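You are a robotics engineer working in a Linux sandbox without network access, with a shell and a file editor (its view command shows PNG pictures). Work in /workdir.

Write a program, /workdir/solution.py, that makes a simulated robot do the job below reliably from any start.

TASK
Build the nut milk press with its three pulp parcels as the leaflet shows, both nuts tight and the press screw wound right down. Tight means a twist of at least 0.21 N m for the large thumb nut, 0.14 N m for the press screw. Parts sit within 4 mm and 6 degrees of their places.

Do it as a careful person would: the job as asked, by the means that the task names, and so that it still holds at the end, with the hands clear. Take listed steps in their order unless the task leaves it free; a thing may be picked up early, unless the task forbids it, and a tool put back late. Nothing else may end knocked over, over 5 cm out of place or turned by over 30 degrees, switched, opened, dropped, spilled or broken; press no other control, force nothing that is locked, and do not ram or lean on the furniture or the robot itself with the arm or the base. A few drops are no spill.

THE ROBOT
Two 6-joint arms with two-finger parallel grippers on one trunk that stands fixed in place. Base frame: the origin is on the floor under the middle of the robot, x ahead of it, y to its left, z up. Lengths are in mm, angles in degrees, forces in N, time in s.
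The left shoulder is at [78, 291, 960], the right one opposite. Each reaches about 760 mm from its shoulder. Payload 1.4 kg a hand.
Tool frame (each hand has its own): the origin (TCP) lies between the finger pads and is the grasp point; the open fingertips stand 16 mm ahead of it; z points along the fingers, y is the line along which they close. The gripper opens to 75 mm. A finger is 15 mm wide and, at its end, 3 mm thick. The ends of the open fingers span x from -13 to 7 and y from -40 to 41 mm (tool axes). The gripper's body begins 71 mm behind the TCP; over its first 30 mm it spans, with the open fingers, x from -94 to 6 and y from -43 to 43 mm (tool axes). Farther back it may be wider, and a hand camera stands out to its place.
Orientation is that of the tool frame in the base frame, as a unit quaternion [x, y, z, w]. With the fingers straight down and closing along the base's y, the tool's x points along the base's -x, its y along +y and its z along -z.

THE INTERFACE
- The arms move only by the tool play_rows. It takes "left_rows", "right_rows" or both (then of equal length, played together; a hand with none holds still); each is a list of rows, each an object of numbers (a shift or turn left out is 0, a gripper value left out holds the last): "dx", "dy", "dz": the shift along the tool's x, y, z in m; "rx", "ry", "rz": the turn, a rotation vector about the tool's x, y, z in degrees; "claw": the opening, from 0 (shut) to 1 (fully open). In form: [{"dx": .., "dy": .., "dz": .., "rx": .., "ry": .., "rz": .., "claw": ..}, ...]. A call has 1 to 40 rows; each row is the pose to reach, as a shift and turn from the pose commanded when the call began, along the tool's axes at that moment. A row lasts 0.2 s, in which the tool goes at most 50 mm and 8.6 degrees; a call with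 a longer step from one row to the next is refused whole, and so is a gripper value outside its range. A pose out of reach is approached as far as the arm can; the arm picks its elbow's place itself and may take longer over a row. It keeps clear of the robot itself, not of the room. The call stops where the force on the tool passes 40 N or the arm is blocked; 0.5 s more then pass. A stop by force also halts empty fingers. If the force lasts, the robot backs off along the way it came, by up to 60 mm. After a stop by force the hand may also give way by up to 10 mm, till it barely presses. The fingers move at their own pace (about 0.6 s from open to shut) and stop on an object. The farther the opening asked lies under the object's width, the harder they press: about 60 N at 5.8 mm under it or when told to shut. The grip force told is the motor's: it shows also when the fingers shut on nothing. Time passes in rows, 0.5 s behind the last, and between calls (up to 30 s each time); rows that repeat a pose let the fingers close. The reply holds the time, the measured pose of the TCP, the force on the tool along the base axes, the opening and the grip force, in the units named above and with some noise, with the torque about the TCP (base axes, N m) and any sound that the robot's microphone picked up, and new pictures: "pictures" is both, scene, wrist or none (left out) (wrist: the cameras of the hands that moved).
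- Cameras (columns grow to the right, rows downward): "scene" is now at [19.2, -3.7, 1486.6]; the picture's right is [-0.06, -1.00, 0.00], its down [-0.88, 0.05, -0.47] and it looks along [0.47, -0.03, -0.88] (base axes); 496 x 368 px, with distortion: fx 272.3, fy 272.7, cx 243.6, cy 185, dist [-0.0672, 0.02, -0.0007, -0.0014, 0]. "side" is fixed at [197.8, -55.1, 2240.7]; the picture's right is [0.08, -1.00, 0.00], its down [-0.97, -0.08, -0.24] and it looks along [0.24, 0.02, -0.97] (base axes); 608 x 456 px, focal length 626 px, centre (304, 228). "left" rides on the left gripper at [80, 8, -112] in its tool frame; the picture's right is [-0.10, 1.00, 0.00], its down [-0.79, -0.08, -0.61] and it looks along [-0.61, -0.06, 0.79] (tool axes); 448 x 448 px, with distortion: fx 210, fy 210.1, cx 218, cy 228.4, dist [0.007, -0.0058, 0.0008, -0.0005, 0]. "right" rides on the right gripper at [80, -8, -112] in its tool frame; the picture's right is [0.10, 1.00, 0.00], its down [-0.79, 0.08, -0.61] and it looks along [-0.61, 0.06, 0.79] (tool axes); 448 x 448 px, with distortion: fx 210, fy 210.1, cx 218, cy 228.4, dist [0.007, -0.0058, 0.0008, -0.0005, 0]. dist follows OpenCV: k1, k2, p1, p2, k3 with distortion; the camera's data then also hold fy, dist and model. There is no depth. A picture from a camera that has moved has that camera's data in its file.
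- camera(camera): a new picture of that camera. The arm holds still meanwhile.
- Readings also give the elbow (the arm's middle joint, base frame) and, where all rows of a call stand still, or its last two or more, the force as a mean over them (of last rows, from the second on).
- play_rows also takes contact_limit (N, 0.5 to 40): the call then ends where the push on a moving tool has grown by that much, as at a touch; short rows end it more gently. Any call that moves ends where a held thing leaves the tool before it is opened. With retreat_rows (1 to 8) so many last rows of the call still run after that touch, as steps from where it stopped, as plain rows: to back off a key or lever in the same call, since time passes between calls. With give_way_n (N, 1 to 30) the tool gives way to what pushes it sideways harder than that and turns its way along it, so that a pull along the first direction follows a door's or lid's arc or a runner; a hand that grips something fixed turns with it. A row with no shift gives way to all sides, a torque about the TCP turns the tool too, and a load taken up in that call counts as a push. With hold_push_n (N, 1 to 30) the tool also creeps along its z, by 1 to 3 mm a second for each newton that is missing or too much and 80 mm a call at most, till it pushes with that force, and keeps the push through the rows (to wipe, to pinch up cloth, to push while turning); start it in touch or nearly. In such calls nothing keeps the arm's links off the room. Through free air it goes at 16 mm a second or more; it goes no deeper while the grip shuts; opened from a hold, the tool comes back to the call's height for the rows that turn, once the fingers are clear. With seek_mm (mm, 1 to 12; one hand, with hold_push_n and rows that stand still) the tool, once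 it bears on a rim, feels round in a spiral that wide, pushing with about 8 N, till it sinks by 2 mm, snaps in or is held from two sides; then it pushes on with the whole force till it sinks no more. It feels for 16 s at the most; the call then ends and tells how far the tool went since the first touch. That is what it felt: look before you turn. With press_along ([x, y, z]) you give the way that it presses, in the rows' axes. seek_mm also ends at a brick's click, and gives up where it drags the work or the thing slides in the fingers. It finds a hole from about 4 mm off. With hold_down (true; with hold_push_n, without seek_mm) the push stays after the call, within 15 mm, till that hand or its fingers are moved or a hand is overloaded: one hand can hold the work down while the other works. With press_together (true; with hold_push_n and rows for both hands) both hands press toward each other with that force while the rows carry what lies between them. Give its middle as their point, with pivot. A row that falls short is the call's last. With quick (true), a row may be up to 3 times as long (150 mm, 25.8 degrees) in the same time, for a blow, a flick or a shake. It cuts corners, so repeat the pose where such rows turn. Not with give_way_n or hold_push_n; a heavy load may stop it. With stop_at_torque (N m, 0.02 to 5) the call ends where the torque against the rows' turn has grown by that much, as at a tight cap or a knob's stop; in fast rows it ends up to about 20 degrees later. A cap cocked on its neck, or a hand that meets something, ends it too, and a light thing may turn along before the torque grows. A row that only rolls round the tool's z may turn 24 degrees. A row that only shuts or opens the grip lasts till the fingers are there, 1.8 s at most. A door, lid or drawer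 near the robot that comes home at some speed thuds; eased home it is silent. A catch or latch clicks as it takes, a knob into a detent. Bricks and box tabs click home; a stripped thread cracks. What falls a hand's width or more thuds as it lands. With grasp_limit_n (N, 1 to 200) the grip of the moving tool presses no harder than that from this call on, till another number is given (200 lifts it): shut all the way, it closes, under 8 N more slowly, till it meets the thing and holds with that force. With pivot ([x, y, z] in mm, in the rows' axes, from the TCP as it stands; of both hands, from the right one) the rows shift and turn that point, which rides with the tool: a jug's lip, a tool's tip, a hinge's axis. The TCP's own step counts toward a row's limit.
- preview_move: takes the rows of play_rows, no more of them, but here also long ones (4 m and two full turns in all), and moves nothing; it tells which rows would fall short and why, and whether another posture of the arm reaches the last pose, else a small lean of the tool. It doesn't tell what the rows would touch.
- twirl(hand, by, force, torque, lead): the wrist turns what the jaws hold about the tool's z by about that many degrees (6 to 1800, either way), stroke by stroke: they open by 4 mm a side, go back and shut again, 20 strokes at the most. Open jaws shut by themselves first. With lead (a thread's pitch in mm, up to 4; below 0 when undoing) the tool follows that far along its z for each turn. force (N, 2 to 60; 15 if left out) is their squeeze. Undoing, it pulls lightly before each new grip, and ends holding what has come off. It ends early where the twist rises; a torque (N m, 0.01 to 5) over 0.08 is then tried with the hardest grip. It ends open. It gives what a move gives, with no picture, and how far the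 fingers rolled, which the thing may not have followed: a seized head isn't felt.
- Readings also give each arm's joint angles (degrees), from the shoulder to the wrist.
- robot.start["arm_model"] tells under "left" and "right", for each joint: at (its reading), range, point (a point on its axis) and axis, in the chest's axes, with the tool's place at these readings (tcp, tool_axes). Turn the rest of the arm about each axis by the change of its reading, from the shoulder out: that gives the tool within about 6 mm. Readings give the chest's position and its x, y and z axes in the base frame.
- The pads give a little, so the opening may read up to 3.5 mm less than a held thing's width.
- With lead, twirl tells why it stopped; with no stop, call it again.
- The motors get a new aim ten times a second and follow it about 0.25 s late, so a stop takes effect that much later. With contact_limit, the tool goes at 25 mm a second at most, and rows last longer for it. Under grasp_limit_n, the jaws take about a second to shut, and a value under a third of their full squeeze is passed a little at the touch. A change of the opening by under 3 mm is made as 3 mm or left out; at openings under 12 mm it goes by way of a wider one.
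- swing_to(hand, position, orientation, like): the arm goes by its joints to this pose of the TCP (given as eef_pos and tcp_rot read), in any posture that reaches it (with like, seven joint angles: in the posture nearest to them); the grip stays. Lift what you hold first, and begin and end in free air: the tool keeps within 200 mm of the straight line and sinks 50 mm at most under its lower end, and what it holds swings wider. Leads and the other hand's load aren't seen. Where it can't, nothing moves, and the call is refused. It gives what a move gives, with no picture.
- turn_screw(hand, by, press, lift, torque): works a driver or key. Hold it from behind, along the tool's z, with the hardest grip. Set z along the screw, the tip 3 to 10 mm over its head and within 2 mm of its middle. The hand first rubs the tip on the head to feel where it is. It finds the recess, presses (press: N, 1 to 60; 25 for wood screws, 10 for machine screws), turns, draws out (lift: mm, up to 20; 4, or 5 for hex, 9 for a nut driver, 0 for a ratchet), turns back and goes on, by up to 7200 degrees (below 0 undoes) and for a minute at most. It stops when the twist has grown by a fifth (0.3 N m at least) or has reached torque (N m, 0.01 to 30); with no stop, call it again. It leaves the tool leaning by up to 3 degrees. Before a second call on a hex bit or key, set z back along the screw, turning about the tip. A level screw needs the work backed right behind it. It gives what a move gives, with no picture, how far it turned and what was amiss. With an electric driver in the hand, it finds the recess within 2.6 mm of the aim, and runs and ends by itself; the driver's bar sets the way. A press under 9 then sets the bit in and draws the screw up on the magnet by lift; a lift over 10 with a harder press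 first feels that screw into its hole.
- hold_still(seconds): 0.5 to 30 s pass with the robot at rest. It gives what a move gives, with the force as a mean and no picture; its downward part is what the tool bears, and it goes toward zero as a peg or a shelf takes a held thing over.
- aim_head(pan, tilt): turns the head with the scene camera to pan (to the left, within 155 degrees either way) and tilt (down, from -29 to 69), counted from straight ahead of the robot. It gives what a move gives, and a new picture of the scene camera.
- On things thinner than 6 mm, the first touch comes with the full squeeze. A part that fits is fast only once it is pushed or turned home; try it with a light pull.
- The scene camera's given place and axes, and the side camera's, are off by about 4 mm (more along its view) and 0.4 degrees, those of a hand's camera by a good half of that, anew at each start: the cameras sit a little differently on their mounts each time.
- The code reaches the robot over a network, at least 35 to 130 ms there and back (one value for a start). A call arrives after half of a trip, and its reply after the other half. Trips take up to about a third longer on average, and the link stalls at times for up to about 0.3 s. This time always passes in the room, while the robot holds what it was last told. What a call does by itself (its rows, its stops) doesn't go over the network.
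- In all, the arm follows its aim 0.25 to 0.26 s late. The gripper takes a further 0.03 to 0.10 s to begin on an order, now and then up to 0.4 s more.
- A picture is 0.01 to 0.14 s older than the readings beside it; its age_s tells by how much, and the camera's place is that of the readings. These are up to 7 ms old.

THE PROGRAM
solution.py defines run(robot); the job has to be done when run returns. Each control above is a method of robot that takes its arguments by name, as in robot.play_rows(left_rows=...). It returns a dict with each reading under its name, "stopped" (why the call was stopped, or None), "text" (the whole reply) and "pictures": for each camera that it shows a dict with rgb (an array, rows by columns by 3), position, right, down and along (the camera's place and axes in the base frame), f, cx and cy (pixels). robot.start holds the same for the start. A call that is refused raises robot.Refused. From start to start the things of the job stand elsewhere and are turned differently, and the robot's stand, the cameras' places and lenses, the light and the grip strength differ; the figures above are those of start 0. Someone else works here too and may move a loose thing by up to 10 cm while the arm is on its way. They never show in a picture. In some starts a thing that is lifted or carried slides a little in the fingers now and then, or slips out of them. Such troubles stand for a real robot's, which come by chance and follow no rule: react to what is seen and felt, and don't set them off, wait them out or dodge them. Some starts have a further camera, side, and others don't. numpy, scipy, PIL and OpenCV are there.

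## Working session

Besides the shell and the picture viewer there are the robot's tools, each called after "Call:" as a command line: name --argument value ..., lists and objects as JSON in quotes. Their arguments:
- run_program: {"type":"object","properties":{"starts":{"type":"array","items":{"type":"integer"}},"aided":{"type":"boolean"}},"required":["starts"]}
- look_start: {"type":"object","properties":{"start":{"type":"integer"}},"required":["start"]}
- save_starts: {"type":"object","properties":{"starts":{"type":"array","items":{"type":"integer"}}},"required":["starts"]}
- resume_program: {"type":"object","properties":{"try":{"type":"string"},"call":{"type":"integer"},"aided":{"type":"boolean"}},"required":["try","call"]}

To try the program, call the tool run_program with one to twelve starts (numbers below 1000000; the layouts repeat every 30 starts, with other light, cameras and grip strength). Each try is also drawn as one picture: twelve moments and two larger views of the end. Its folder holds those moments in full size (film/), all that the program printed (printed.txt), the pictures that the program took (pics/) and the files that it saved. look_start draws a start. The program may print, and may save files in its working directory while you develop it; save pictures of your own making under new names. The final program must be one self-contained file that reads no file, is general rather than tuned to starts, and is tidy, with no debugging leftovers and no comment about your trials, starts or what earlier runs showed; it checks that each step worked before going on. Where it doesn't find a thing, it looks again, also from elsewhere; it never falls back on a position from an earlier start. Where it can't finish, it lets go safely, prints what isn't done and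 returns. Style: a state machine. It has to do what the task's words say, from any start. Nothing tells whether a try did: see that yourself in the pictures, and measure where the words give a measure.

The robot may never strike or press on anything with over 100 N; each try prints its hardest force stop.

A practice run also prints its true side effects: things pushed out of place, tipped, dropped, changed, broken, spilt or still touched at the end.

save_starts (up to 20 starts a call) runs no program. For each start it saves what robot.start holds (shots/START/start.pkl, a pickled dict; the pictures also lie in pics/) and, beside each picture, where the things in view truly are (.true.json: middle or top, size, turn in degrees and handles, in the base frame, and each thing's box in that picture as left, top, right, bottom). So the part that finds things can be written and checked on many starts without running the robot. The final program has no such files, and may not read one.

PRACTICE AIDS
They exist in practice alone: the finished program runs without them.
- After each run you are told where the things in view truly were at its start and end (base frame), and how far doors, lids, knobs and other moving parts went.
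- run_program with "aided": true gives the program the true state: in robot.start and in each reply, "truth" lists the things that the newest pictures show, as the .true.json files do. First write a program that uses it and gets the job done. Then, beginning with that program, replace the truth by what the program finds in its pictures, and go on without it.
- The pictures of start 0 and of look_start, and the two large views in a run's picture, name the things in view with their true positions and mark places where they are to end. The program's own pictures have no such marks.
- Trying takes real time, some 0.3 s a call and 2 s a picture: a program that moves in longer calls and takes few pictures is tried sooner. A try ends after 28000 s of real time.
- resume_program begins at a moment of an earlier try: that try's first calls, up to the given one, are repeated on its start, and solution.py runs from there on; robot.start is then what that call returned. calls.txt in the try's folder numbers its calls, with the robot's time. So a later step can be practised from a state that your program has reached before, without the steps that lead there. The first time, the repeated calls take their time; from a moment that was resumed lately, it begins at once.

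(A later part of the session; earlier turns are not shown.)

Call:
run_program --starts '[177,186,187,188,189,190,191,192,193,194,195,196]'

```text
start 177: the program ran to its end; ended at 2942 s after 1885 calls; force stops 0; side effects: none; picture: runs/036_start177/film.png
truly, at the start (base frame, mm): press base middle [554.0, 151.0, 846.0], turned 92.0 degrees; catch cup middle [613.0, -37.0, 758.0], turned -167.0 degrees; brass sieve middle [390.0, 90.0, 752.0], turned 122.0 degrees; drip pan middle [737.0, -80.0, 748.0], turned -93.0 degrees; short drain rack middle [723.0, -253.0, 745.0], turned 90.0 degrees; pulp parcel middle [488.0, -31.0, 748.0], turned -7.0 degrees; long press rack middle [487.0, 477.0, 744.0], turned -89.0 degrees; pulp parcel middle [470.0, -130.0, 748.0], turned 1.0 degrees; long press rack middle [579.0, 424.0, 744.0], turned -89.0 degrees; pulp parcel middle [491.0, -200.0, 748.0], turned 2.0 degrees; pressing board middle [665.0, 465.0, 748.0], turned 95.0 degrees; red thrust block middle [309.0, 428.0, 748.0], turned -76.0 degrees; green cross bar middle [406.0, 360.0, 747.0], turned -93.0 degrees; steel collar middle [537.0, -326.0, 744.0], turned 28.0 degrees; steel collar middle [332.0, -32.0, 744.0], turned -33.0 degrees; large thumb nut middle [394.0, -55.0, 747.0], turned -104.0 degrees
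truly, at the end (base frame, mm): press base middle [445.0, 368.0, 846.0], turned 98.0 degrees; catch cup middle [506.0, 376.0, 772.0], turned -100.0 degrees; brass sieve middle [507.0, 376.0, 790.0], turned 130.0 degrees; drip pan middle [435.0, 366.0, 816.0], turned 98.0 degrees; short drain rack middle [416.0, 364.0, 817.0], turned 98.0 degrees; pulp parcel middle [418.0, 363.0, 830.0], turned 97.0 degrees; long press rack middle [418.0, 364.0, 866.0], turned 98.0 degrees; pulp parcel middle [419.0, 364.0, 854.0], turned 97.0 degrees; long press rack middle [418.0, 364.0, 842.0], turned -82.0 degrees; pulp parcel middle [418.0, 363.0, 878.0], turned 97.0 degrees; pressing board middle [417.0, 365.0, 894.0], turned 97.0 degrees; red thrust block middle [417.0, 365.0, 906.0], turned -82.0 degrees; green cross bar middle [417.0, 364.0, 925.0], turned -82.0 degrees; steel collar middle [404.0, 460.0, 936.0], turned -66.0 degrees; steel collar middle [430.0, 268.0, 936.0], turned 50.0 degrees; large thumb nut middle [430.0, 268.0, 947.0], turned 95.0 degrees
Trouble: the rack has been moved
Trouble: the left arm was stopped: stopped in row 8 (left hand): the arm was blocked (forearm on something outside); the commanded pose is now the measured one
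Trouble: the fingers do not get down beside the block
Trouble: the left arm was stopped: stopped in row 4 (left hand): the arm was blocked (hand on something outside); the commanded pose is now the measured one
Trouble: the left arm was stopped: stopped in row 6 (left hand): the held thing left the tool; the commanded pose is now the measured one
Step 1 done: cup
Step 2 done: sieve
Step 3 done: pan
Step 4 done: short rack
Step 5 done: parcel
Step 6 done: rack
Step 7 done: parcel
Trouble: the left arm was stopped: stopped in row 6 (left hand): the held thing left the tool; the commanded pose is now the measured one
Trouble: the left arm was stopped: stopped in row 7 (left hand): the held thing left the tool; the commanded pose is now the measured one
Step 8 done: rack
Step 9 done: parcel
Step 10 done: board
Step 11 done: block
Step 12 done: bar
Step 13 done: collar
Step 14 done: collar
Step 15 done: nut
Step 16 done: nut
Step 17 done: screw
The press is built.

start 186: the program ran to its end; ended at 2815 s after 1803 calls; force stops 0; side effects: none; picture: runs/036_start186/film.png
truly, at the start (base frame, mm): press base middle [556.0, 98.0, 846.0], turned -88.0 degrees; catch cup middle [329.0, 297.0, 758.0], turned -70.0 degrees; brass sieve middle [354.0, -8.0, 752.0], turned 90.0 degrees; drip pan middle [669.0, -138.0, 748.0], turned -81.0 degrees; short drain rack middle [743.0, -302.0, 745.0], turned -70.0 degrees; pulp parcel middle [485.0, -85.0, 748.0], turned -4.0 degrees; long press rack middle [467.0, 439.0, 744.0], turned -88.0 degrees; pulp parcel middle [501.0, -160.0, 748.0], turned 2.0 degrees; long press rack middle [581.0, 397.0, 744.0], turned -90.0 degrees; pulp parcel middle [493.0, -322.0, 748.0], turned 139.0 degrees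; pressing board middle [661.0, 404.0, 748.0], turned -90.0 degrees; red thrust block middle [319.0, 418.0, 748.0], turned -125.0 degrees; green cross bar middle [398.0, 375.0, 747.0], turned -90.0 degrees; steel collar middle [414.0, 29.0, 744.0], turned -98.0 degrees; steel collar middle [487.0, -237.0, 744.0], turned -153.0 degrees; large thumb nut middle [337.0, -159.0, 747.0], turned -20.0 degrees
truly, at the end (base frame, mm): press base middle [396.0, 328.0, 846.0], turned -88.0 degrees; catch cup middle [334.0, 326.0, 772.0], turned -71.0 degrees; brass sieve middle [332.0, 326.0, 790.0], turned 137.0 degrees; drip pan middle [405.0, 329.0, 816.0], turned -88.0 degrees; short drain rack middle [422.0, 329.0, 817.0], turned -88.0 degrees; pulp parcel middle [424.0, 328.0, 830.0], turned 92.0 degrees; long press rack middle [425.0, 329.0, 842.0], turned 92.0 degrees; pulp parcel middle [426.0, 327.0, 854.0], turned 91.0 degrees; long press rack middle [425.0, 329.0, 866.0], turned -88.0 degrees; pulp parcel middle [425.0, 330.0, 878.0], turned -89.0 degrees; pressing board middle [424.0, 329.0, 894.0], turned -89.0 degrees; red thrust block middle [422.0, 330.0, 906.0], turned -137.0 degrees; green cross bar middle [423.0, 329.0, 925.0], turned -88.0 degrees; steel collar middle [421.0, 426.0, 936.0], turned -37.0 degrees; steel collar middle [426.0, 232.0, 936.0], turned -50.0 degrees; large thumb nut middle [421.0, 426.0, 947.0], turned 127.0 degrees
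Trouble: the left arm was stopped: stopped in row 6 (left hand): the held thing left the tool; the commanded pose is now the measured one
Trouble: the rack has been moved
Step 1 done: cup
Step 2 done: sieve
Trouble: the right arm does not reach along a line
Step 3 done: pan
Step 4 done: short rack
Step 5 done: parcel
Trouble: the left arm was stopped: stopped in row 6 (left hand): the held thing left the tool; the commanded pose is now the measured one
Step 6 done: rack
Trouble: the right arm was stopped: stopped in row 10 (right hand): the held thing left the tool; the commanded pose is now the measured one
Step 7 done: parcel
Step 8 done: rack
Step 9 done: parcel
Step 10 done: board
Step 11 done: block
Step 12 done: bar
Step 13 done: collar
Step 14 done: collar
Step 15 done: nut
Step 16 done: nut
Step 17 done: screw
The press is built.

start 187: the program ran to its end; ended at 2530 s after 1619 calls; force stops 0; side effects: none; picture: runs/036_start187/film.png
truly, at the start (base frame, mm): press base middle [626.0, 49.0, 846.0], turned -80.0 degrees; catch cup middle [323.0, -125.0, 758.0], turned -176.0 degrees; brass sieve middle [431.0, -2.0, 752.0], turned -170.0 degrees; drip pan middle [651.0, -202.0, 748.0], turned -102.0 degrees; short drain rack middle [687.0, -401.0, 745.0], turned -1.0 degrees; pulp parcel middle [499.0, -139.0, 748.0], turned -10.0 degrees; long press rack middle [480.0, 350.0, 744.0], turned -91.0 degrees; pulp parcel middle [474.0, -222.0, 748.0], turned 8.0 degrees; long press rack middle [568.0, 349.0, 744.0], turned -91.0 degrees; pulp parcel middle [541.0, -351.0, 748.0], turned 10.0 degrees; pressing board middle [702.0, 352.0, 748.0], turned 77.0 degrees; red thrust block middle [341.0, -38.0, 748.0], turned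 -43.0 degrees; green cross bar middle [367.0, 326.0, 747.0], turned -102.0 degrees; steel collar middle [364.0, 15.0, 744.0], turned -86.0 degrees; steel collar middle [445.0, 180.0, 744.0], turned 29.0 degrees; large thumb nut middle [379.0, -216.0, 747.0], turned 4.0 degrees
truly, at the end (base frame, mm): press base middle [356.0, 326.0, 846.0], turned -86.0 degrees; catch cup middle [293.0, 322.0, 772.0], turned 140.0 degrees; brass sieve middle [292.0, 322.0, 790.0], turned -43.0 degrees; drip pan middle [364.0, 327.0, 816.0], turned -86.0 degrees; short drain rack middle [383.0, 328.0, 817.0], turned 94.0 degrees; pulp parcel middle [383.0, 327.0, 830.0], turned -87.0 degrees; long press rack middle [383.0, 328.0, 866.0], turned -86.0 degrees; pulp parcel middle [384.0, 327.0, 854.0], turned 93.0 degrees; long press rack middle [383.0, 328.0, 842.0], turned 94.0 degrees; pulp parcel middle [383.0, 326.0, 878.0], turned 93.0 degrees; pressing board middle [382.0, 329.0, 894.0], turned -86.0 degrees; red thrust block middle [382.0, 328.0, 906.0], turned 6.0 degrees; green cross bar middle [383.0, 327.0, 925.0], turned -86.0 degrees; steel collar middle [376.0, 424.0, 936.0], turned 37.0 degrees; steel collar middle [389.0, 231.0, 936.0], turned 93.0 degrees; large thumb nut middle [376.0, 425.0, 947.0], turned 164.0 degrees
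Step 1 done: cup
Step 2 done: sieve
Step 3 done: pan
Step 4 done: short rack
Step 5 done: parcel
Step 6 done: rack
Step 7 done: parcel
Step 8 done: rack
Step 9 done: parcel
Trouble: the left arm was stopped: stopped in row 6 (left hand): the held thing left the tool; the commanded pose is now the measured one
Step 10 done: board
Step 11 done: block
Step 12 done: bar
Step 13 done: collar
Step 14 done: collar
Step 15 done: nut
Step 16 done: nut
Step 17 done: screw
The press is built.

start 188: the program ran to its end; ended at 2678 s after 1798 calls; force stops 0; side effects: none; picture: runs/036_start188/film.png
truly, at the start (base frame, mm): press base middle [574.0, 53.0, 846.0], turned 83.0 degrees; catch cup middle [374.0, -148.0, 758.0], turned 106.0 degrees; brass sieve middle [386.0, -54.0, 752.0], turned -95.0 degrees; drip pan middle [633.0, -199.0, 748.0], turned -88.0 degrees; short drain rack middle [749.0, -372.0, 745.0], turned -171.0 degrees; pulp parcel middle [484.0, -141.0, 748.0], turned -5.0 degrees; long press rack middle [481.0, 343.0, 744.0], turned -88.0 degrees; pulp parcel middle [480.0, -235.0, 748.0], turned -1.0 degrees; long press rack middle [575.0, 322.0, 744.0], turned -89.0 degrees; pulp parcel middle [559.0, -345.0, 748.0], turned 94.0 degrees; pressing board middle [664.0, 380.0, 748.0], turned -87.0 degrees; red thrust block middle [402.0, 16.0, 748.0], turned -93.0 degrees; green cross bar middle [378.0, 398.0, 747.0], turned -87.0 degrees; steel collar middle [339.0, -273.0, 744.0], turned 140.0 degrees; steel collar middle [749.0, -280.0, 744.0], turned -58.0 degrees; large thumb nut middle [393.0, -276.0, 747.0], turned -67.0 degrees
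truly, at the end (base frame, mm): press base middle [399.0, 318.0, 846.0], turned 91.0 degrees; catch cup middle [460.0, 319.0, 772.0], turned 167.0 degrees; brass sieve middle [460.0, 319.0, 790.0], turned -125.0 degrees; drip pan middle [389.0, 317.0, 816.0], turned 91.0 degrees; short drain rack middle [370.0, 317.0, 817.0], turned -90.0 degrees; pulp parcel middle [372.0, 316.0, 830.0], turned -89.0 degrees; long press rack middle [373.0, 318.0, 842.0], turned -89.0 degrees; pulp parcel middle [371.0, 316.0, 854.0], turned 90.0 degrees; long press rack middle [372.0, 318.0, 866.0], turned 91.0 degrees; pulp parcel middle [371.0, 318.0, 878.0], turned 91.0 degrees; pressing board middle [371.0, 317.0, 894.0], turned -89.0 degrees; red thrust block middle [371.0, 317.0, 906.0], turned -61.0 degrees; green cross bar middle [372.0, 317.0, 925.0], turned -89.0 degrees; steel collar middle [373.0, 221.0, 936.0], turned -114.0 degrees; steel collar middle [370.0, 414.0, 936.0], turned 73.0 degrees; large thumb nut middle [374.0, 220.0, 947.0], turned 74.0 degrees
Trouble: the left arm was stopped: out of reach
Trouble: the left arm was stopped: out of reach
Step 1 done: cup
Step 2 done: sieve
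Step 3 done: pan
Step 4 done: short rack
Step 5 done: parcel
Step 6 done: rack
Trouble: the parcel does not sit
Step 7 done: parcel
Step 8 done: rack
Trouble: the parcel does not sit
Step 9 done: parcel
Step 10 done: board
Step 11 done: block
Step 12 done: bar
Step 13 done: collar
Trouble: the collar has been moved
Step 14 done: collar
Step 15 done: nut
Step 16 done: nut
Step 17 done: screw
The press is built.

start 189: the program ran to its end; ended at 2498 s after 1633 calls; force stops 0; side effects: none; picture: runs/036_start189/film.png
truly, at the start (base frame, mm): press base middle [510.0, 203.0, 846.0], turned -92.0 degrees; catch cup middle [356.0, 170.0, 758.0], turned -90.0 degrees; brass sieve middle [361.0, -253.0, 752.0], turned 117.0 degrees; drip pan middle [659.0, -44.0, 748.0], turned -69.0 degrees; short drain rack middle [671.0, -201.0, 745.0], turned 173.0 degrees; pulp parcel middle [401.0, 21.0, 748.0], turned 11.0 degrees; long press rack middle [277.0, 257.0, 744.0], turned 95.0 degrees; pulp parcel middle [413.0, -88.0, 748.0], turned 10.0 degrees; long press rack middle [513.0, 465.0, 744.0], turned -90.0 degrees; pulp parcel middle [493.0, -202.0, 748.0], turned -89.0 degrees; pressing board middle [598.0, 460.0, 748.0], turned -90.0 degrees; red thrust block middle [341.0, 104.0, 748.0], turned -10.0 degrees; green cross bar middle [372.0, 561.0, 747.0], turned 134.0 degrees; steel collar middle [427.0, -174.0, 744.0], turned 143.0 degrees; steel collar middle [381.0, -178.0, 744.0], turned -88.0 degrees; large thumb nut middle [312.0, -25.0, 747.0], turned -22.0 degrees
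truly, at the end (base frame, mm): press base middle [334.0, 393.0, 846.0], turned -77.0 degrees; catch cup middle [273.0, 379.0, 772.0], turned -33.0 degrees; brass sieve middle [272.0, 379.0, 790.0], turned -125.0 degrees; drip pan middle [342.0, 394.0, 816.0], turned -77.0 degrees; short drain rack middle [359.0, 399.0, 817.0], turned -77.0 degrees; pulp parcel middle [362.0, 399.0, 830.0], turned 103.0 degrees; long press rack middle [361.0, 400.0, 866.0], turned -77.0 degrees; pulp parcel middle [362.0, 399.0, 854.0], turned 102.0 degrees; long press rack middle [361.0, 400.0, 842.0], turned -77.0 degrees; pulp parcel middle [361.0, 399.0, 878.0], turned 102.0 degrees; pressing board middle [360.0, 400.0, 894.0], turned 103.0 degrees; red thrust block middle [360.0, 399.0, 906.0], turned 33.0 degrees; green cross bar middle [361.0, 399.0, 925.0], turned -77.0 degrees; steel collar middle [382.0, 305.0, 936.0], turned -175.0 degrees; steel collar middle [340.0, 494.0, 936.0], turned 20.0 degrees; large thumb nut middle [340.0, 494.0, 947.0], turned 119.0 degrees
Step 1 done: cup
Step 2 done: sieve
Trouble: the left arm was stopped: stopped in row 6 (left hand): the held thing left the tool; the commanded pose is now the measured one
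Step 3 done: pan
Step 4 done: short rack
Step 5 done: parcel
Step 6 done: rack
Trouble: the parcel does not sit
Step 7 done: parcel
Trouble: the left arm was stopped: stopped in row 7 (left hand): the held thing left the tool; the commanded pose is now the measured one
Step 8 done: rack
Step 9 done: parcel
Step 10 done: board
Step 11 done: block
Step 12 done: bar
Step 13 done: collar
Step 14 done: collar
Step 15 done: nut
Step 16 done: nut
Trouble: no way for the left arm
Trouble: no way for the left arm
Step 17 done: screw
The press is built.

start 190: the program ran to its end; ended at 2484 s after 1700 calls; force stops 0; side effects: none; picture: runs/036_start190/film.png
truly, at the start (base frame, mm): press base middle [556.0, 159.0, 846.0], turned 177.0 degrees; catch cup middle [329.0, 276.0, 758.0], turned -160.0 degrees; brass sieve middle [303.0, -302.0, 752.0], turned 57.0 degrees; drip pan middle [603.0, -38.0, 748.0], turned -10.0 degrees; short drain rack middle [675.0, -252.0, 745.0], turned -159.0 degrees; pulp parcel middle [384.0, -23.0, 748.0], turned 10.0 degrees; long press rack middle [430.0, 425.0, 744.0], turned -88.0 degrees; pulp parcel middle [426.0, -123.0, 748.0], turned -3.0 degrees; long press rack middle [521.0, 427.0, 744.0], turned -90.0 degrees; pulp parcel middle [441.0, -200.0, 748.0], turned 2.0 degrees; pressing board middle [647.0, 464.0, 748.0], turned -118.0 degrees; red thrust block middle [289.0, 19.0, 748.0], turned -60.0 degrees; green cross bar middle [333.0, 489.0, 747.0], turned -101.0 degrees; steel collar middle [292.0, 108.0, 744.0], turned -47.0 degrees; steel collar middle [346.0, 72.0, 744.0], turned -177.0 degrees; large thumb nut middle [337.0, -102.0, 747.0], turned -69.0 degrees
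truly, at the end (base frame, mm): press base middle [399.0, 364.0, 846.0], turned 109.0 degrees; brass sieve middle [455.0, 383.0, 790.0], turned 47.0 degrees; drip pan middle [389.0, 360.0, 816.0], turned 109.0 degrees; short drain rack middle [370.0, 355.0, 817.0], turned 109.0 degrees; pulp parcel middle [374.0, 356.0, 830.0], turned 109.0 degrees; long press rack middle [373.0, 355.0, 866.0], turned 109.0 degrees; pulp parcel middle [374.0, 355.0, 854.0], turned -71.0 degrees; long press rack middle [373.0, 354.0, 842.0], turned 109.0 degrees; pulp parcel middle [373.0, 355.0, 878.0], turned -71.0 degrees; pressing board middle [372.0, 354.0, 894.0], turned 109.0 degrees; red thrust block middle [371.0, 355.0, 906.0], turned -11.0 degrees; green cross bar middle [372.0, 356.0, 925.0], turned 109.0 degrees; steel collar middle [403.0, 263.0, 936.0], turned -14.0 degrees; steel collar middle [341.0, 446.0, 936.0], turned -98.0 degrees; large thumb nut middle [404.0, 263.0, 947.0], turned -38.0 degrees; large thumb nut middle [341.0, 447.0, 947.0], turned 166.0 degrees
Step 1 done: cup
Step 2 done: sieve
Step 3 done: pan
Step 4 done: short rack
Trouble: the parcel does not sit
Trouble: the parcel does not sit
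Step 4 done: short rack
Step 5 done: parcel
Step 6 done: rack
Step 7 done: parcel
Step 8 done: rack
Trouble: the right arm was stopped: stopped in row 10 (right hand): the held thing left the tool; the commanded pose is now the measured one
Step 9 done: parcel
Step 10 done: board
Step 11 done: block
Trouble: the left arm was stopped: stopped in row 6 (left hand): the arm was blocked; the commanded pose is now the measured one
Step 12 done: bar
Step 13 done: collar
Step 14 done: collar
Step 15 done: nut
Step 16 done: nut
Step 17 done: screw
The press is built.

start 191: the program ran to its end; ended at 1198 s after 811 calls; force stops 0; side effects: none; picture: runs/036_start191/film.png
truly, at the start (base frame, mm): press base middle [525.0, 56.0, 846.0], turned -88.0 degrees; catch cup middle [368.0, -19.0, 758.0], turned 112.0 degrees; brass sieve middle [275.0, -80.0, 752.0], turned -49.0 degrees; drip pan middle [602.0, -170.0, 748.0], turned -88.0 degrees; short drain rack middle [634.0, -324.0, 745.0], turned -35.0 degrees; pulp parcel middle [446.0, -119.0, 748.0], turned 4.0 degrees; long press rack middle [433.0, 314.0, 744.0], turned -89.0 degrees; pulp parcel middle [452.0, -196.0, 748.0], turned 3.0 degrees; long press rack middle [519.0, 315.0, 744.0], turned -89.0 degrees; pulp parcel middle [452.0, -290.0, 748.0], turned 29.0 degrees; pressing board middle [643.0, 353.0, 748.0], turned -86.0 degrees; red thrust block middle [303.0, 151.0, 748.0], turned -175.0 degrees; green cross bar middle [310.0, 311.0, 747.0], turned 59.0 degrees; steel collar middle [312.0, -325.0, 744.0], turned -52.0 degrees; steel collar middle [347.0, -139.0, 744.0], turned 18.0 degrees; large thumb nut middle [334.0, -260.0, 747.0], turned -118.0 degrees
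truly, at the end (base frame, mm): press base middle [349.0, 321.0, 846.0], turned -85.0 degrees; catch cup middle [286.0, 315.0, 772.0], turned 162.0 degrees; brass sieve middle [285.0, 315.0, 790.0], turned 20.0 degrees; drip pan middle [358.0, 322.0, 816.0], turned -84.0 degrees; short drain rack middle [375.0, 324.0, 817.0], turned 96.0 degrees; pulp parcel middle [375.0, 323.0, 830.0], turned 95.0 degrees; long press rack middle [376.0, 324.0, 866.0], turned -85.0 degrees; pulp parcel middle [377.0, 322.0, 854.0], turned 95.0 degrees; long press rack middle [377.0, 325.0, 842.0], turned -85.0 degrees; pulp parcel middle [376.0, 323.0, 878.0], turned 95.0 degrees; pressing board middle [561.0, 343.0, 748.0], turned -86.0 degrees; red thrust block middle [303.0, 151.0, 748.0], turned -175.0 degrees; green cross bar middle [264.0, -258.0, 747.0], turned 90.0 degrees; steel collar middle [312.0, -325.0, 744.0], turned -52.0 degrees; steel collar middle [347.0, -139.0, 744.0], turned 18.0 degrees; large thumb nut middle [334.0, -260.0, 747.0], turned -118.0 degrees
Trouble: the left arm was stopped: out of reach
Step 1 done: cup
Step 2 done: sieve
Trouble: the left arm was stopped: stopped in row 5 (left hand): the held thing left the tool; the commanded pose is now the measured one
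Step 3 done: pan
Step 4 done: short rack
Step 5 done: parcel
Step 6 done: rack
Step 7 done: parcel
Step 8 done: rack
Step 9 done: parcel
Trouble: no way to take the board
Trouble: no way to take the board
Trouble: no way to take the board
Trouble: no way to take the board
Trouble: no way to take the board
Trouble: no way to take the board
Trouble: no way to take the board
Trouble: no way to take the board
Trouble: no way to take the board
Trouble: no way to take the board
Not done: board, block, bar, collar, collar, nut, nut, screw

start 192: the program ran to its end; ended at 2323 s after 1538 calls; force stops 0; side effects: none; picture: runs/036_start192/film.png
truly, at the start (base frame, mm): press base middle [506.0, 189.0, 846.0], turned -89.0 degrees; catch cup middle [354.0, 149.0, 758.0], turned -86.0 degrees; brass sieve middle [264.0, 123.0, 752.0], turned 48.0 degrees; drip pan middle [579.0, -24.0, 748.0], turned -85.0 degrees; short drain rack middle [612.0, -191.0, 745.0], turned -124.0 degrees; pulp parcel middle [392.0, 21.0, 748.0], turned -6.0 degrees; long press rack middle [427.0, 456.0, 744.0], turned -87.0 degrees; pulp parcel middle [434.0, -72.0, 748.0], turned 2.0 degrees; long press rack middle [514.0, 465.0, 744.0], turned -91.0 degrees; pulp parcel middle [429.0, -165.0, 748.0], turned 0.0 degrees; pressing board middle [611.0, 461.0, 748.0], turned -100.0 degrees; red thrust block middle [285.0, 227.0, 748.0], turned 5.0 degrees; green cross bar middle [327.0, 490.0, 747.0], turned -98.0 degrees; steel collar middle [289.0, 28.0, 744.0], turned 1.0 degrees; steel collar middle [303.0, 326.0, 744.0], turned 14.0 degrees; large thumb nut middle [334.0, -86.0, 747.0], turned -82.0 degrees
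truly, at the end (base frame, mm): press base middle [346.0, 407.0, 846.0], turned -77.0 degrees; catch cup middle [285.0, 393.0, 772.0], turned -27.0 degrees; brass sieve middle [284.0, 393.0, 790.0], turned 122.0 degrees; drip pan middle [354.0, 408.0, 816.0], turned -77.0 degrees; short drain rack middle [372.0, 413.0, 817.0], turned -76.0 degrees; pulp parcel middle [374.0, 413.0, 830.0], turned 103.0 degrees; long press rack middle [373.0, 414.0, 866.0], turned 103.0 degrees; pulp parcel middle [374.0, 412.0, 854.0], turned 103.0 degrees; long press rack middle [373.0, 414.0, 842.0], turned -77.0 degrees; pulp parcel middle [373.0, 412.0, 878.0], turned 102.0 degrees; pressing board middle [372.0, 413.0, 894.0], turned -78.0 degrees; red thrust block middle [371.0, 413.0, 906.0], turned 33.0 degrees; green cross bar middle [373.0, 413.0, 925.0], turned -77.0 degrees; steel collar middle [351.0, 508.0, 936.0], turned 119.0 degrees; large thumb nut middle [352.0, 508.0, 947.0], turned 141.0 degrees; large thumb nut middle [394.0, 319.0, 947.0], turned 55.0 degrees
Step 1 done: cup
Step 2 done: sieve
Step 3 done: pan
Step 4 done: short rack
Step 5 done: parcel
Step 6 done: rack
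Step 7 done: parcel
Step 8 done: rack
Step 9 done: parcel
Step 10 done: board
Step 11 done: block
Step 12 done: bar
Step 13 done: collar
Step 14 done: collar
Step 15 done: nut
Step 16 done: nut
Step 17 done: screw
The press is built.

start 193: the program ran to its end; ended at 2302 s after 1455 calls; force stops 0; side effects: none; picture: runs/036_start193/film.png
truly, at the start (base frame, mm): press base middle [514.0, 135.0, 846.0], turned -89.0 degrees; catch cup middle [288.0, 321.0, 758.0], turned -157.0 degrees; brass sieve middle [273.0, 22.0, 752.0], turned -101.0 degrees; drip pan middle [588.0, -72.0, 748.0], turned -90.0 degrees; short drain rack middle [682.0, -253.0, 745.0], turned -92.0 degrees; pulp parcel middle [447.0, -32.0, 748.0], turned -1.0 degrees; long press rack middle [436.0, 420.0, 744.0], turned -98.0 degrees; pulp parcel middle [442.0, -143.0, 748.0], turned -6.0 degrees; long press rack middle [530.0, 434.0, 744.0], turned 89.0 degrees; pulp parcel middle [470.0, -276.0, 748.0], turned -116.0 degrees; pressing board middle [659.0, 362.0, 748.0], turned 91.0 degrees; red thrust block middle [330.0, 115.0, 748.0], turned 14.0 degrees; green cross bar middle [352.0, 539.0, 747.0], turned -94.0 degrees; steel collar middle [352.0, -62.0, 744.0], turned 106.0 degrees; steel collar middle [314.0, -175.0, 744.0], turned -111.0 degrees; large thumb nut middle [342.0, -8.0, 747.0], turned 97.0 degrees
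truly, at the end (base frame, mm): press base middle [388.0, 362.0, 846.0], turned -78.0 degrees; catch cup middle [327.0, 350.0, 772.0], turned -145.0 degrees; brass sieve middle [326.0, 350.0, 790.0], turned -41.0 degrees; drip pan middle [397.0, 364.0, 816.0], turned -78.0 degrees; short drain rack middle [414.0, 368.0, 817.0], turned -78.0 degrees; pulp parcel middle [417.0, 368.0, 830.0], turned 102.0 degrees; long press rack middle [416.0, 369.0, 866.0], turned 102.0 degrees; pulp parcel middle [417.0, 368.0, 854.0], turned -78.0 degrees; long press rack middle [416.0, 369.0, 842.0], turned -78.0 degrees; pulp parcel middle [416.0, 369.0, 878.0], turned 102.0 degrees; pressing board middle [415.0, 369.0, 894.0], turned -78.0 degrees; red thrust block middle [414.0, 368.0, 906.0], turned 57.0 degrees; green cross bar middle [415.0, 368.0, 925.0], turned 102.0 degrees; steel collar middle [395.0, 463.0, 936.0], turned -154.0 degrees; steel collar middle [435.0, 273.0, 936.0], turned -54.0 degrees; large thumb nut middle [396.0, 463.0, 947.0], turned -127.0 degrees
Step 1 done: cup
Step 2 done: sieve
Step 3 done: pan
Step 4 done: short rack
Step 5 done: parcel
Step 6 done: rack
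Step 7 done: parcel
Step 8 done: rack
Step 9 done: parcel
Step 10 done: board
Step 11 done: block
Step 12 done: bar
Step 13 done: collar
Step 14 done: collar
Step 15 done: nut
Step 16 done: nut
Step 17 done: screw
The press is built.

start 194: the program ran to its end; ended at 2552 s after 1696 calls; force stops 0; side effects: none; picture: runs/036_start194/film.png
truly, at the start (base frame, mm): press base middle [595.0, 144.0, 846.0], turned 92.0 degrees; catch cup middle [278.0, 33.0, 758.0], turned -177.0 degrees; brass sieve middle [332.0, -285.0, 752.0], turned 87.0 degrees; drip pan middle [589.0, -89.0, 748.0], turned -100.0 degrees; short drain rack middle [696.0, -265.0, 745.0], turned 61.0 degrees; pulp parcel middle [431.0, -33.0, 748.0], turned -13.0 degrees; long press rack middle [426.0, 432.0, 744.0], turned -89.0 degrees; pulp parcel middle [425.0, -127.0, 748.0], turned 0.0 degrees; long press rack middle [514.0, 409.0, 744.0], turned -92.0 degrees; pulp parcel middle [441.0, -200.0, 748.0], turned 2.0 degrees; pressing board middle [625.0, 415.0, 748.0], turned -108.0 degrees; red thrust block middle [344.0, 90.0, 748.0], turned 0.0 degrees; green cross bar middle [334.0, 398.0, 747.0], turned -80.0 degrees; steel collar middle [425.0, 38.0, 744.0], turned -156.0 degrees; steel collar middle [413.0, 106.0, 744.0], turned -4.0 degrees; large thumb nut middle [299.0, -31.0, 747.0], turned 102.0 degrees
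truly, at the end (base frame, mm): press base middle [429.0, 369.0, 846.0], turned 100.0 degrees; catch cup middle [490.0, 378.0, 772.0], turned -111.0 degrees; brass sieve middle [490.0, 379.0, 790.0], turned -70.0 degrees; drip pan middle [420.0, 366.0, 816.0], turned 100.0 degrees; short drain rack middle [401.0, 364.0, 817.0], turned 100.0 degrees; pulp parcel middle [403.0, 363.0, 830.0], turned -81.0 degrees; long press rack middle [402.0, 365.0, 866.0], turned -80.0 degrees; pulp parcel middle [403.0, 364.0, 854.0], turned 99.0 degrees; long press rack middle [403.0, 364.0, 842.0], turned -81.0 degrees; pulp parcel middle [402.0, 365.0, 878.0], turned 99.0 degrees; pressing board middle [402.0, 365.0, 894.0], turned -81.0 degrees; red thrust block middle [402.0, 364.0, 906.0], turned 40.0 degrees; green cross bar middle [402.0, 364.0, 925.0], turned -80.0 degrees; steel collar middle [385.0, 460.0, 936.0], turned -130.0 degrees; steel collar middle [418.0, 269.0, 936.0], turned 47.0 degrees; large thumb nut middle [418.0, 269.0, 947.0], turned -138.0 degrees
Trouble: the cup does not go in
Step 1 done: cup
Step 2 done: sieve
Step 3 done: pan
Step 4 done: short rack
Step 5 done: parcel
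Step 6 done: rack
Step 7 done: parcel
Step 8 done: rack
Step 9 done: parcel
Step 10 done: board
Step 11 done: block
Step 12 done: bar
Step 13 done: collar
Step 14 done: collar
Step 15 done: nut
Trouble: the left arm was stopped: stopped in row 16 (left hand): the held thing left the tool; the commanded pose is now the measured one
Step 16 done: nut
Step 17 done: screw
The press is built.

start 195: the program ran to its end; ended at 2164 s after 1488 calls; force stops 0; side effects: press collar1 on the floor; picture: runs/036_start195/film.png
truly, at the start (base frame, mm): press base middle [672.0, 96.0, 846.0], turned -93.0 degrees; catch cup middle [487.0, 31.0, 758.0], turned 125.0 degrees; brass sieve middle [363.0, 307.0, 752.0], turned -47.0 degrees; drip pan middle [687.0, -110.0, 748.0], turned 0.0 degrees; short drain rack middle [753.0, -274.0, 745.0], turned -24.0 degrees; pulp parcel middle [476.0, -65.0, 748.0], turned 4.0 degrees; long press rack middle [526.0, 352.0, 744.0], turned -93.0 degrees; pulp parcel middle [534.0, -154.0, 748.0], turned 0.0 degrees; long press rack middle [615.0, 383.0, 744.0], turned -90.0 degrees; pulp parcel middle [575.0, -272.0, 748.0], turned 135.0 degrees; pressing board middle [705.0, 371.0, 748.0], turned -96.0 degrees; red thrust block middle [371.0, 151.0, 748.0], turned -22.0 degrees; green cross bar middle [453.0, 402.0, 747.0], turned -88.0 degrees; steel collar middle [401.0, -337.0, 744.0], turned -82.0 degrees; steel collar middle [388.0, -89.0, 744.0], turned -116.0 degrees; large thumb nut middle [409.0, -196.0, 747.0], turned -105.0 degrees
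truly, at the end (base frame, mm): press base middle [390.0, 320.0, 845.0], turned -88.0 degrees; catch cup middle [329.0, 317.0, 770.0], turned 53.0 degrees; brass sieve middle [327.0, 317.0, 788.0], turned -44.0 degrees; drip pan middle [399.0, 320.0, 816.0], turned -87.0 degrees; short drain rack middle [416.0, 321.0, 816.0], turned 93.0 degrees; pulp parcel middle [418.0, 320.0, 829.0], turned -87.0 degrees; long press rack middle [418.0, 320.0, 841.0], turned 93.0 degrees; pulp parcel middle [418.0, 318.0, 853.0], turned -88.0 degrees; long press rack middle [418.0, 320.0, 865.0], turned 93.0 degrees; pulp parcel middle [417.0, 321.0, 877.0], turned 92.0 degrees; pressing board middle [416.0, 321.0, 893.0], turned -88.0 degrees; red thrust block middle [415.0, 321.0, 905.0], turned 11.0 degrees; green cross bar middle [416.0, 322.0, 924.0], turned -88.0 degrees; steel collar middle [412.0, 417.0, 935.0], turned -47.0 degrees; steel collar middle [346.0, 761.0, 4.0], turned 13.0 degrees; large thumb nut middle [409.0, -196.0, 747.0], turned -105.0 degrees
Step 1 done: cup
Step 2 done: sieve
Step 3 done: pan
Step 4 done: short rack
Step 5 done: parcel
Trouble: the left arm was stopped: stopped in row 6 (left hand): the held thing left the tool; the commanded pose is now the measured one
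Step 6 done: rack
Step 7 done: parcel
Step 8 done: rack
Step 9 done: parcel
Step 10 done: board
Step 11 done: block
Step 12 done: bar
Trouble: the collar does not sit
Trouble: out of the left arm's reach
Trouble: the collar does not sit
Trouble: the collar is not seen on the press
Step 13 done: collar
Trouble: the jaws missed the collar
Trouble: no way for the left arm
Trouble: the collar does not lie on the table
Trouble: no way to take the collar
Trouble: no way to take the collar
Trouble: no way to take the collar
Trouble: no way to take the collar
Trouble: no way to take the collar
Trouble: no way to take the collar
Trouble: no way to take the collar
Not done: collar, nut, nut, screw

start 196: the program ran to its end; ended at 2319 s after 1542 calls; force stops 0; side effects: none; picture: runs/036_start196/film.png
truly, at the start (base frame, mm): press base middle [502.0, 147.0, 846.0], turned -81.0 degrees; catch cup middle [225.0, 426.0, 758.0], turned 33.0 degrees; brass sieve middle [239.0, 100.0, 752.0], turned 106.0 degrees; drip pan middle [540.0, -84.0, 748.0], turned 5.0 degrees; short drain rack middle [664.0, -196.0, 745.0], turned 86.0 degrees; pulp parcel middle [314.0, -22.0, 748.0], turned 26.0 degrees; long press rack middle [382.0, 410.0, 744.0], turned -92.0 degrees; pulp parcel middle [391.0, -167.0, 748.0], turned 0.0 degrees; long press rack middle [487.0, 445.0, 744.0], turned 102.0 degrees; pulp parcel middle [332.0, -296.0, 748.0], turned -10.0 degrees; pressing board middle [599.0, 514.0, 748.0], turned -98.0 degrees; red thrust block middle [233.0, 221.0, 748.0], turned -31.0 degrees; green cross bar middle [298.0, 429.0, 747.0], turned -90.0 degrees; steel collar middle [335.0, 99.0, 744.0], turned -69.0 degrees; steel collar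 middle [234.0, -208.0, 744.0], turned -158.0 degrees; large thumb nut middle [261.0, -108.0, 747.0], turned -108.0 degrees
truly, at the end (base frame, mm): press base middle [338.0, 381.0, 846.0], turned -79.0 degrees; catch cup middle [276.0, 369.0, 772.0], turned -12.0 degrees; brass sieve middle [275.0, 368.0, 790.0], turned 177.0 degrees; drip pan middle [346.0, 382.0, 816.0], turned -79.0 degrees; short drain rack middle [363.0, 385.0, 817.0], turned -79.0 degrees; pulp parcel middle [367.0, 387.0, 830.0], turned 101.0 degrees; long press rack middle [365.0, 386.0, 866.0], turned -80.0 degrees; pulp parcel middle [366.0, 386.0, 854.0], turned -80.0 degrees; long press rack middle [365.0, 386.0, 842.0], turned 101.0 degrees; pulp parcel middle [365.0, 385.0, 878.0], turned -80.0 degrees; pressing board middle [364.0, 386.0, 894.0], turned -79.0 degrees; red thrust block middle [364.0, 386.0, 906.0], turned 24.0 degrees; green cross bar middle [364.0, 386.0, 925.0], turned -79.0 degrees; steel collar middle [346.0, 482.0, 936.0], turned -43.0 degrees; steel collar middle [382.0, 291.0, 936.0], turned -126.0 degrees; large thumb nut middle [347.0, 481.0, 947.0], turned 52.0 degrees
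Step 1 done: cup
Step 2 done: sieve
Step 3 done: pan
Step 4 done: short rack
Step 5 done: parcel
Step 6 done: rack
Step 7 done: parcel
Step 8 done: rack
Step 9 done: parcel
Step 10 done: board
Step 11 done: block
Step 12 done: bar
Step 13 done: collar
Trouble: the left arm was stopped: stopped in row 6 (left hand): the held thing left the tool; the commanded pose is now the measured one
Step 14 done: collar
Step 15 done: nut
Step 16 done: nut
Step 17 done: screw
The press is built.
```

```bash
cd /workdir; ls runs/036_start195/pics | grep png | sort -n | tail -75 | tr '\n' ' '; echo; cat dev/load.py; ls w/world_* | tr '\n' ' '
```

```text
1214_left.png 1217_left.png 1224_left.png 1228_scene.png 1232_left.png 1240_left.png 1244_left.png 1252_left.png 1256_scene.png 1259_left.png 1269_left.png 1273_left.png 1276_left.png 1280_left.png 1284_left.png 1287_left.png 1294_left.png 1298_scene.png 1302_left.png 1306_left.png 1309_left.png 1314_scene.png 1317_right.png 1326_right.png 1330_right.png 1338_right.png 1343_left.png 1352_left.png 1356_left.png 1359_left.png 1362_left.png 1366_left.png 1369_left.png 1376_left.png 1378_left.png 1427_scene.png 1428_scene.png 1429_scene.png 1430_scene.png 1433_left.png 1436_left.png 1439_left.png 1442_left.png 1445_left.png 1448_left.png 1453_right.png 1456_right.png 1459_right.png 1462_right.png 1465_right.png 1468_right.png 1473_left.png 1476_left.png 1479_left.png 1482_left.png 1485_left.png 1488_left.png 1493_right.png 1496_right.png 1499_right.png 1502_right.png 1506_right.png 1509_right.png 1516_left.png 1519_left.png 1522_scene.png 1525_left.png 1528_left.png 1533_scene.png 1536_scene.png 1539_scene.png 1542_scene.png 1545_scene.png 1548_scene.png 1551_scene.png 
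import sys,glob,json,pickle,time;sys.path.insert(0,'/workdir/dev')
for f in sorted(glob.glob('/workdir/src/*.py'))+['/workdir/dev/harness.py']: exec(compile(open(f).read(),f,'exec'))
from plot import *
np.set_printoptions(precision=2,suppress=True,linewidth=200)
KIND={'press base':'base','catch cup':'cup','brass sieve':'sieve','drip pan':'pan','short drain rack':'short rack','pulp parcel':'parcel','long press rack':'rack','pressing board':'board','red thrust block':'block','green cross bar':'bar','steel collar':'collar','large thumb nut':'nut'}
def truth(s):
    th={}
    for f in glob.glob(f'/workdir/shots/{s%30}/pics/*.true.json'):
        for t in json.load(open(f))['things']: th[(t['name'],tuple(t['centre']))]=t
    return [(KIND[t['name']],flat(*t['centre'][:2],TABLE,t['yaw'])@flat(0,18*(t['name']=='drip pan'))) for t in th.values()]
def bright(rgb,z=2,gain=.7): return cv2.resize((255*(rgb/255.)**gain).astype(np.uint8),None,fx=z,fy=z,interpolation=cv2.INTER_CUBIC)
def overlay(view,items,z=2,gain=.7):
    im=bright(view.rgb,z,gain)
    e=cv2.resize(view.free,None,fx=z,fy=z,interpolation=0);im[(cv2.dilate(e,np.ones((2,2)))>e)]=(0,0,255)
    for sh,T in items:
        ed=Edges(view,sh,T,items)
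        for p in view.pixels(apply(T,ed.points)): cv2.circle(im,tuple(np.round(((p+.5)*z-.5)*16).astype(int)),int(6*z),(0,255,255),-1,cv2.LINE_AA,4)
    return im
class Run:
    def __init__(s,name):
        s.dir=glob.glob(f'/workdir/runs/{name}*')[0]; d=pickle.load(open(s.dir+'/log.pkl','rb')); s.log=d['log']; s.points=d['points']; s.sent=d.get('sent'); s.looked={l[0]:l for l in d['looked']}; s.calls={e[3]:e for e in s.log[1:]}
    def job(s,i):
        class R: Refused=KeyError
        return undump(s.points[i][2],R)
    def view(s,call):
        (c,p),=s.calls[call][2]['pictures'].items(); v=View(dict(p,rgb=cv2.imdecode(p['rgb'],1)))
        if call in s.looked:
            _,v.name,v.q,v.opening,v.T,v.mount,v.things=s.looked[call]
            v.blank([apply(inv(v.mount),p) for p in finger_pieces(v.opening)+[box_corners(b)+(0,0,6) for b in PALM]],2)
        return v
    def pics(s): return [c for c,e in s.calls.items() if e[2].get('pictures')]
    def show(s,call,z=1.4,over=True,crop=None):
        v=s.view(call); im=overlay(v,[(SHAPES[t[0]],t[1]) for t in v.things],z) if over and call in s.looked else bright(v.rgb,z)
        if crop: im=np.ascontiguousarray(im[int(crop[1]*z):int(crop[3]*z),int(crop[0]*z):int(crop[2]*z)])
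        cv2.putText(im,str(call),(4,16),0,.6,(255,255,0),2); return im
    def rows(s,a,b,arm='left'):
        for c in range(a,b+1):
            if c in s.calls and arm+'_eef_pos' in s.calls[c][2]:
                name,kw,rep,_=s.calls[c]; print(c,name,len(kw.get(arm+'_rows',[])),rep[arm+'_eef_pos'],[j for i,j in enumerate(rep[arm+'_joint angles']) if i!=2],rep[arm+'_force'],rep[arm+'_wrist_torque'],rep[arm+'_opening'],rep[arm+'_gripper_force'],rep['stopped'] or '')
def replay(r,upto=30):
    """The survey of a logged run, done anew."""
    class R: start=r.log[0][2]; Refused=KeyError
    J=Job(R); views={'left':[],'right':[]}
    for name,kw,rep,c in r.log[1:upto+1]:
        if name=='aim_head': J.world.search(r.view(c),head=True)
        elif name=='camera':
            arm=getattr(J,kw['camera']); v=r.view(c); v.free[2:-2,2:-2]=1; v.q,v.opening=arm.q,arm.opening; views[arm.name].append(v)
        else:
            for arm in J.arms: arm.read(rep)
    for arm in (J.right,J.left):
        arm.find_mount(views[arm.name])
        for v in views[arm.name]: J.world.search(arm.take_in(v))
    return J
def ortho(view,T,z,xr,yr,k=4):
    xs,ys=np.arange(xr[0],xr[1],1/k),np.arange(yr[1],yr[0],-1/k); X,Y=np.meshgrid(xs,ys)
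    uv=view.pixels(apply(T,np.c_[X.ravel(),Y.ravel(),np.full(X.size,z)])).reshape(*X.shape,2).astype(np.float32)
    im=cv2.remap(bright(view.rgb,1),uv[...,0],uv[...,1],cv2.INTER_CUBIC)
    for x in np.arange(np.ceil(xr[0]/10)*10,xr[1],10):
        for y in np.arange(np.ceil(yr[0]/10)*10,yr[1],10): cv2.circle(im,(int((x-xr[0])*k),int((yr[1]-y)*k)),2 if x==0 or y==0 else 1,(0,255,255),-1)
    return im
def true_things(r,c):
    return [(KIND[t['name']],flat(*t['centre'][:2],t['foot_top_z'][0],t['yaw'])@flat(0,18*(t['name']=='drip pan')),t['tilt']) for t in r.calls[c][2]['truth'] if t['name'] in KIND]
def true_on_seat(r,c,step):
    th=true_things(r,c); base=[T for k,T,_ in th if k=='base']
    if not base: return None
    seat=base[0]@step.seat; near=sorted([(np.linalg.norm(T[:3,3]-seat[:3,3]),i) for i,(k,T,_) in enumerate(th) if k==step.kind])
    if not near: return None
    _,T,tilt=th[near[0][1]]; U=inv(seat)@T
    return np.r_[U[:3,3],wrap(yaw_of(U),180) if SHAPES[step.kind].period>=180 else 0,tilt]
w/world_120.pkl w/world_121.pkl w/world_122.pkl w/world_123.pkl w/world_124.pkl w/world_125.pkl w/world_126.pkl w/world_127.pkl w/world_128.pkl w/world_129.pkl w/world_130.pkl w/world_131.pkl w/world_132.pkl w/world_133.pkl w/world_134.pkl w/world_135.pkl w/world_136.pkl w/world_137.pkl w/world_138.pkl w/world_139.pkl w/world_140.pkl w/world_141.pkl w/world_142.pkl w/world_143.pkl w/world_144.pkl w/world_145.pkl w/world_146.pkl w/world_147.pkl w/world_148.pkl w/world_149.pkl w/world_2.pkl w/world_33.pkl w/world_35.pkl w/world_38.pkl w/world_39.pkl w/world_40.pkl w/world_45.pkl w/world_46.pkl w/world_47.pkl w/world_48.pkl w/world_50.pkl w/world_55.pkl w/world_57.pkl 
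```

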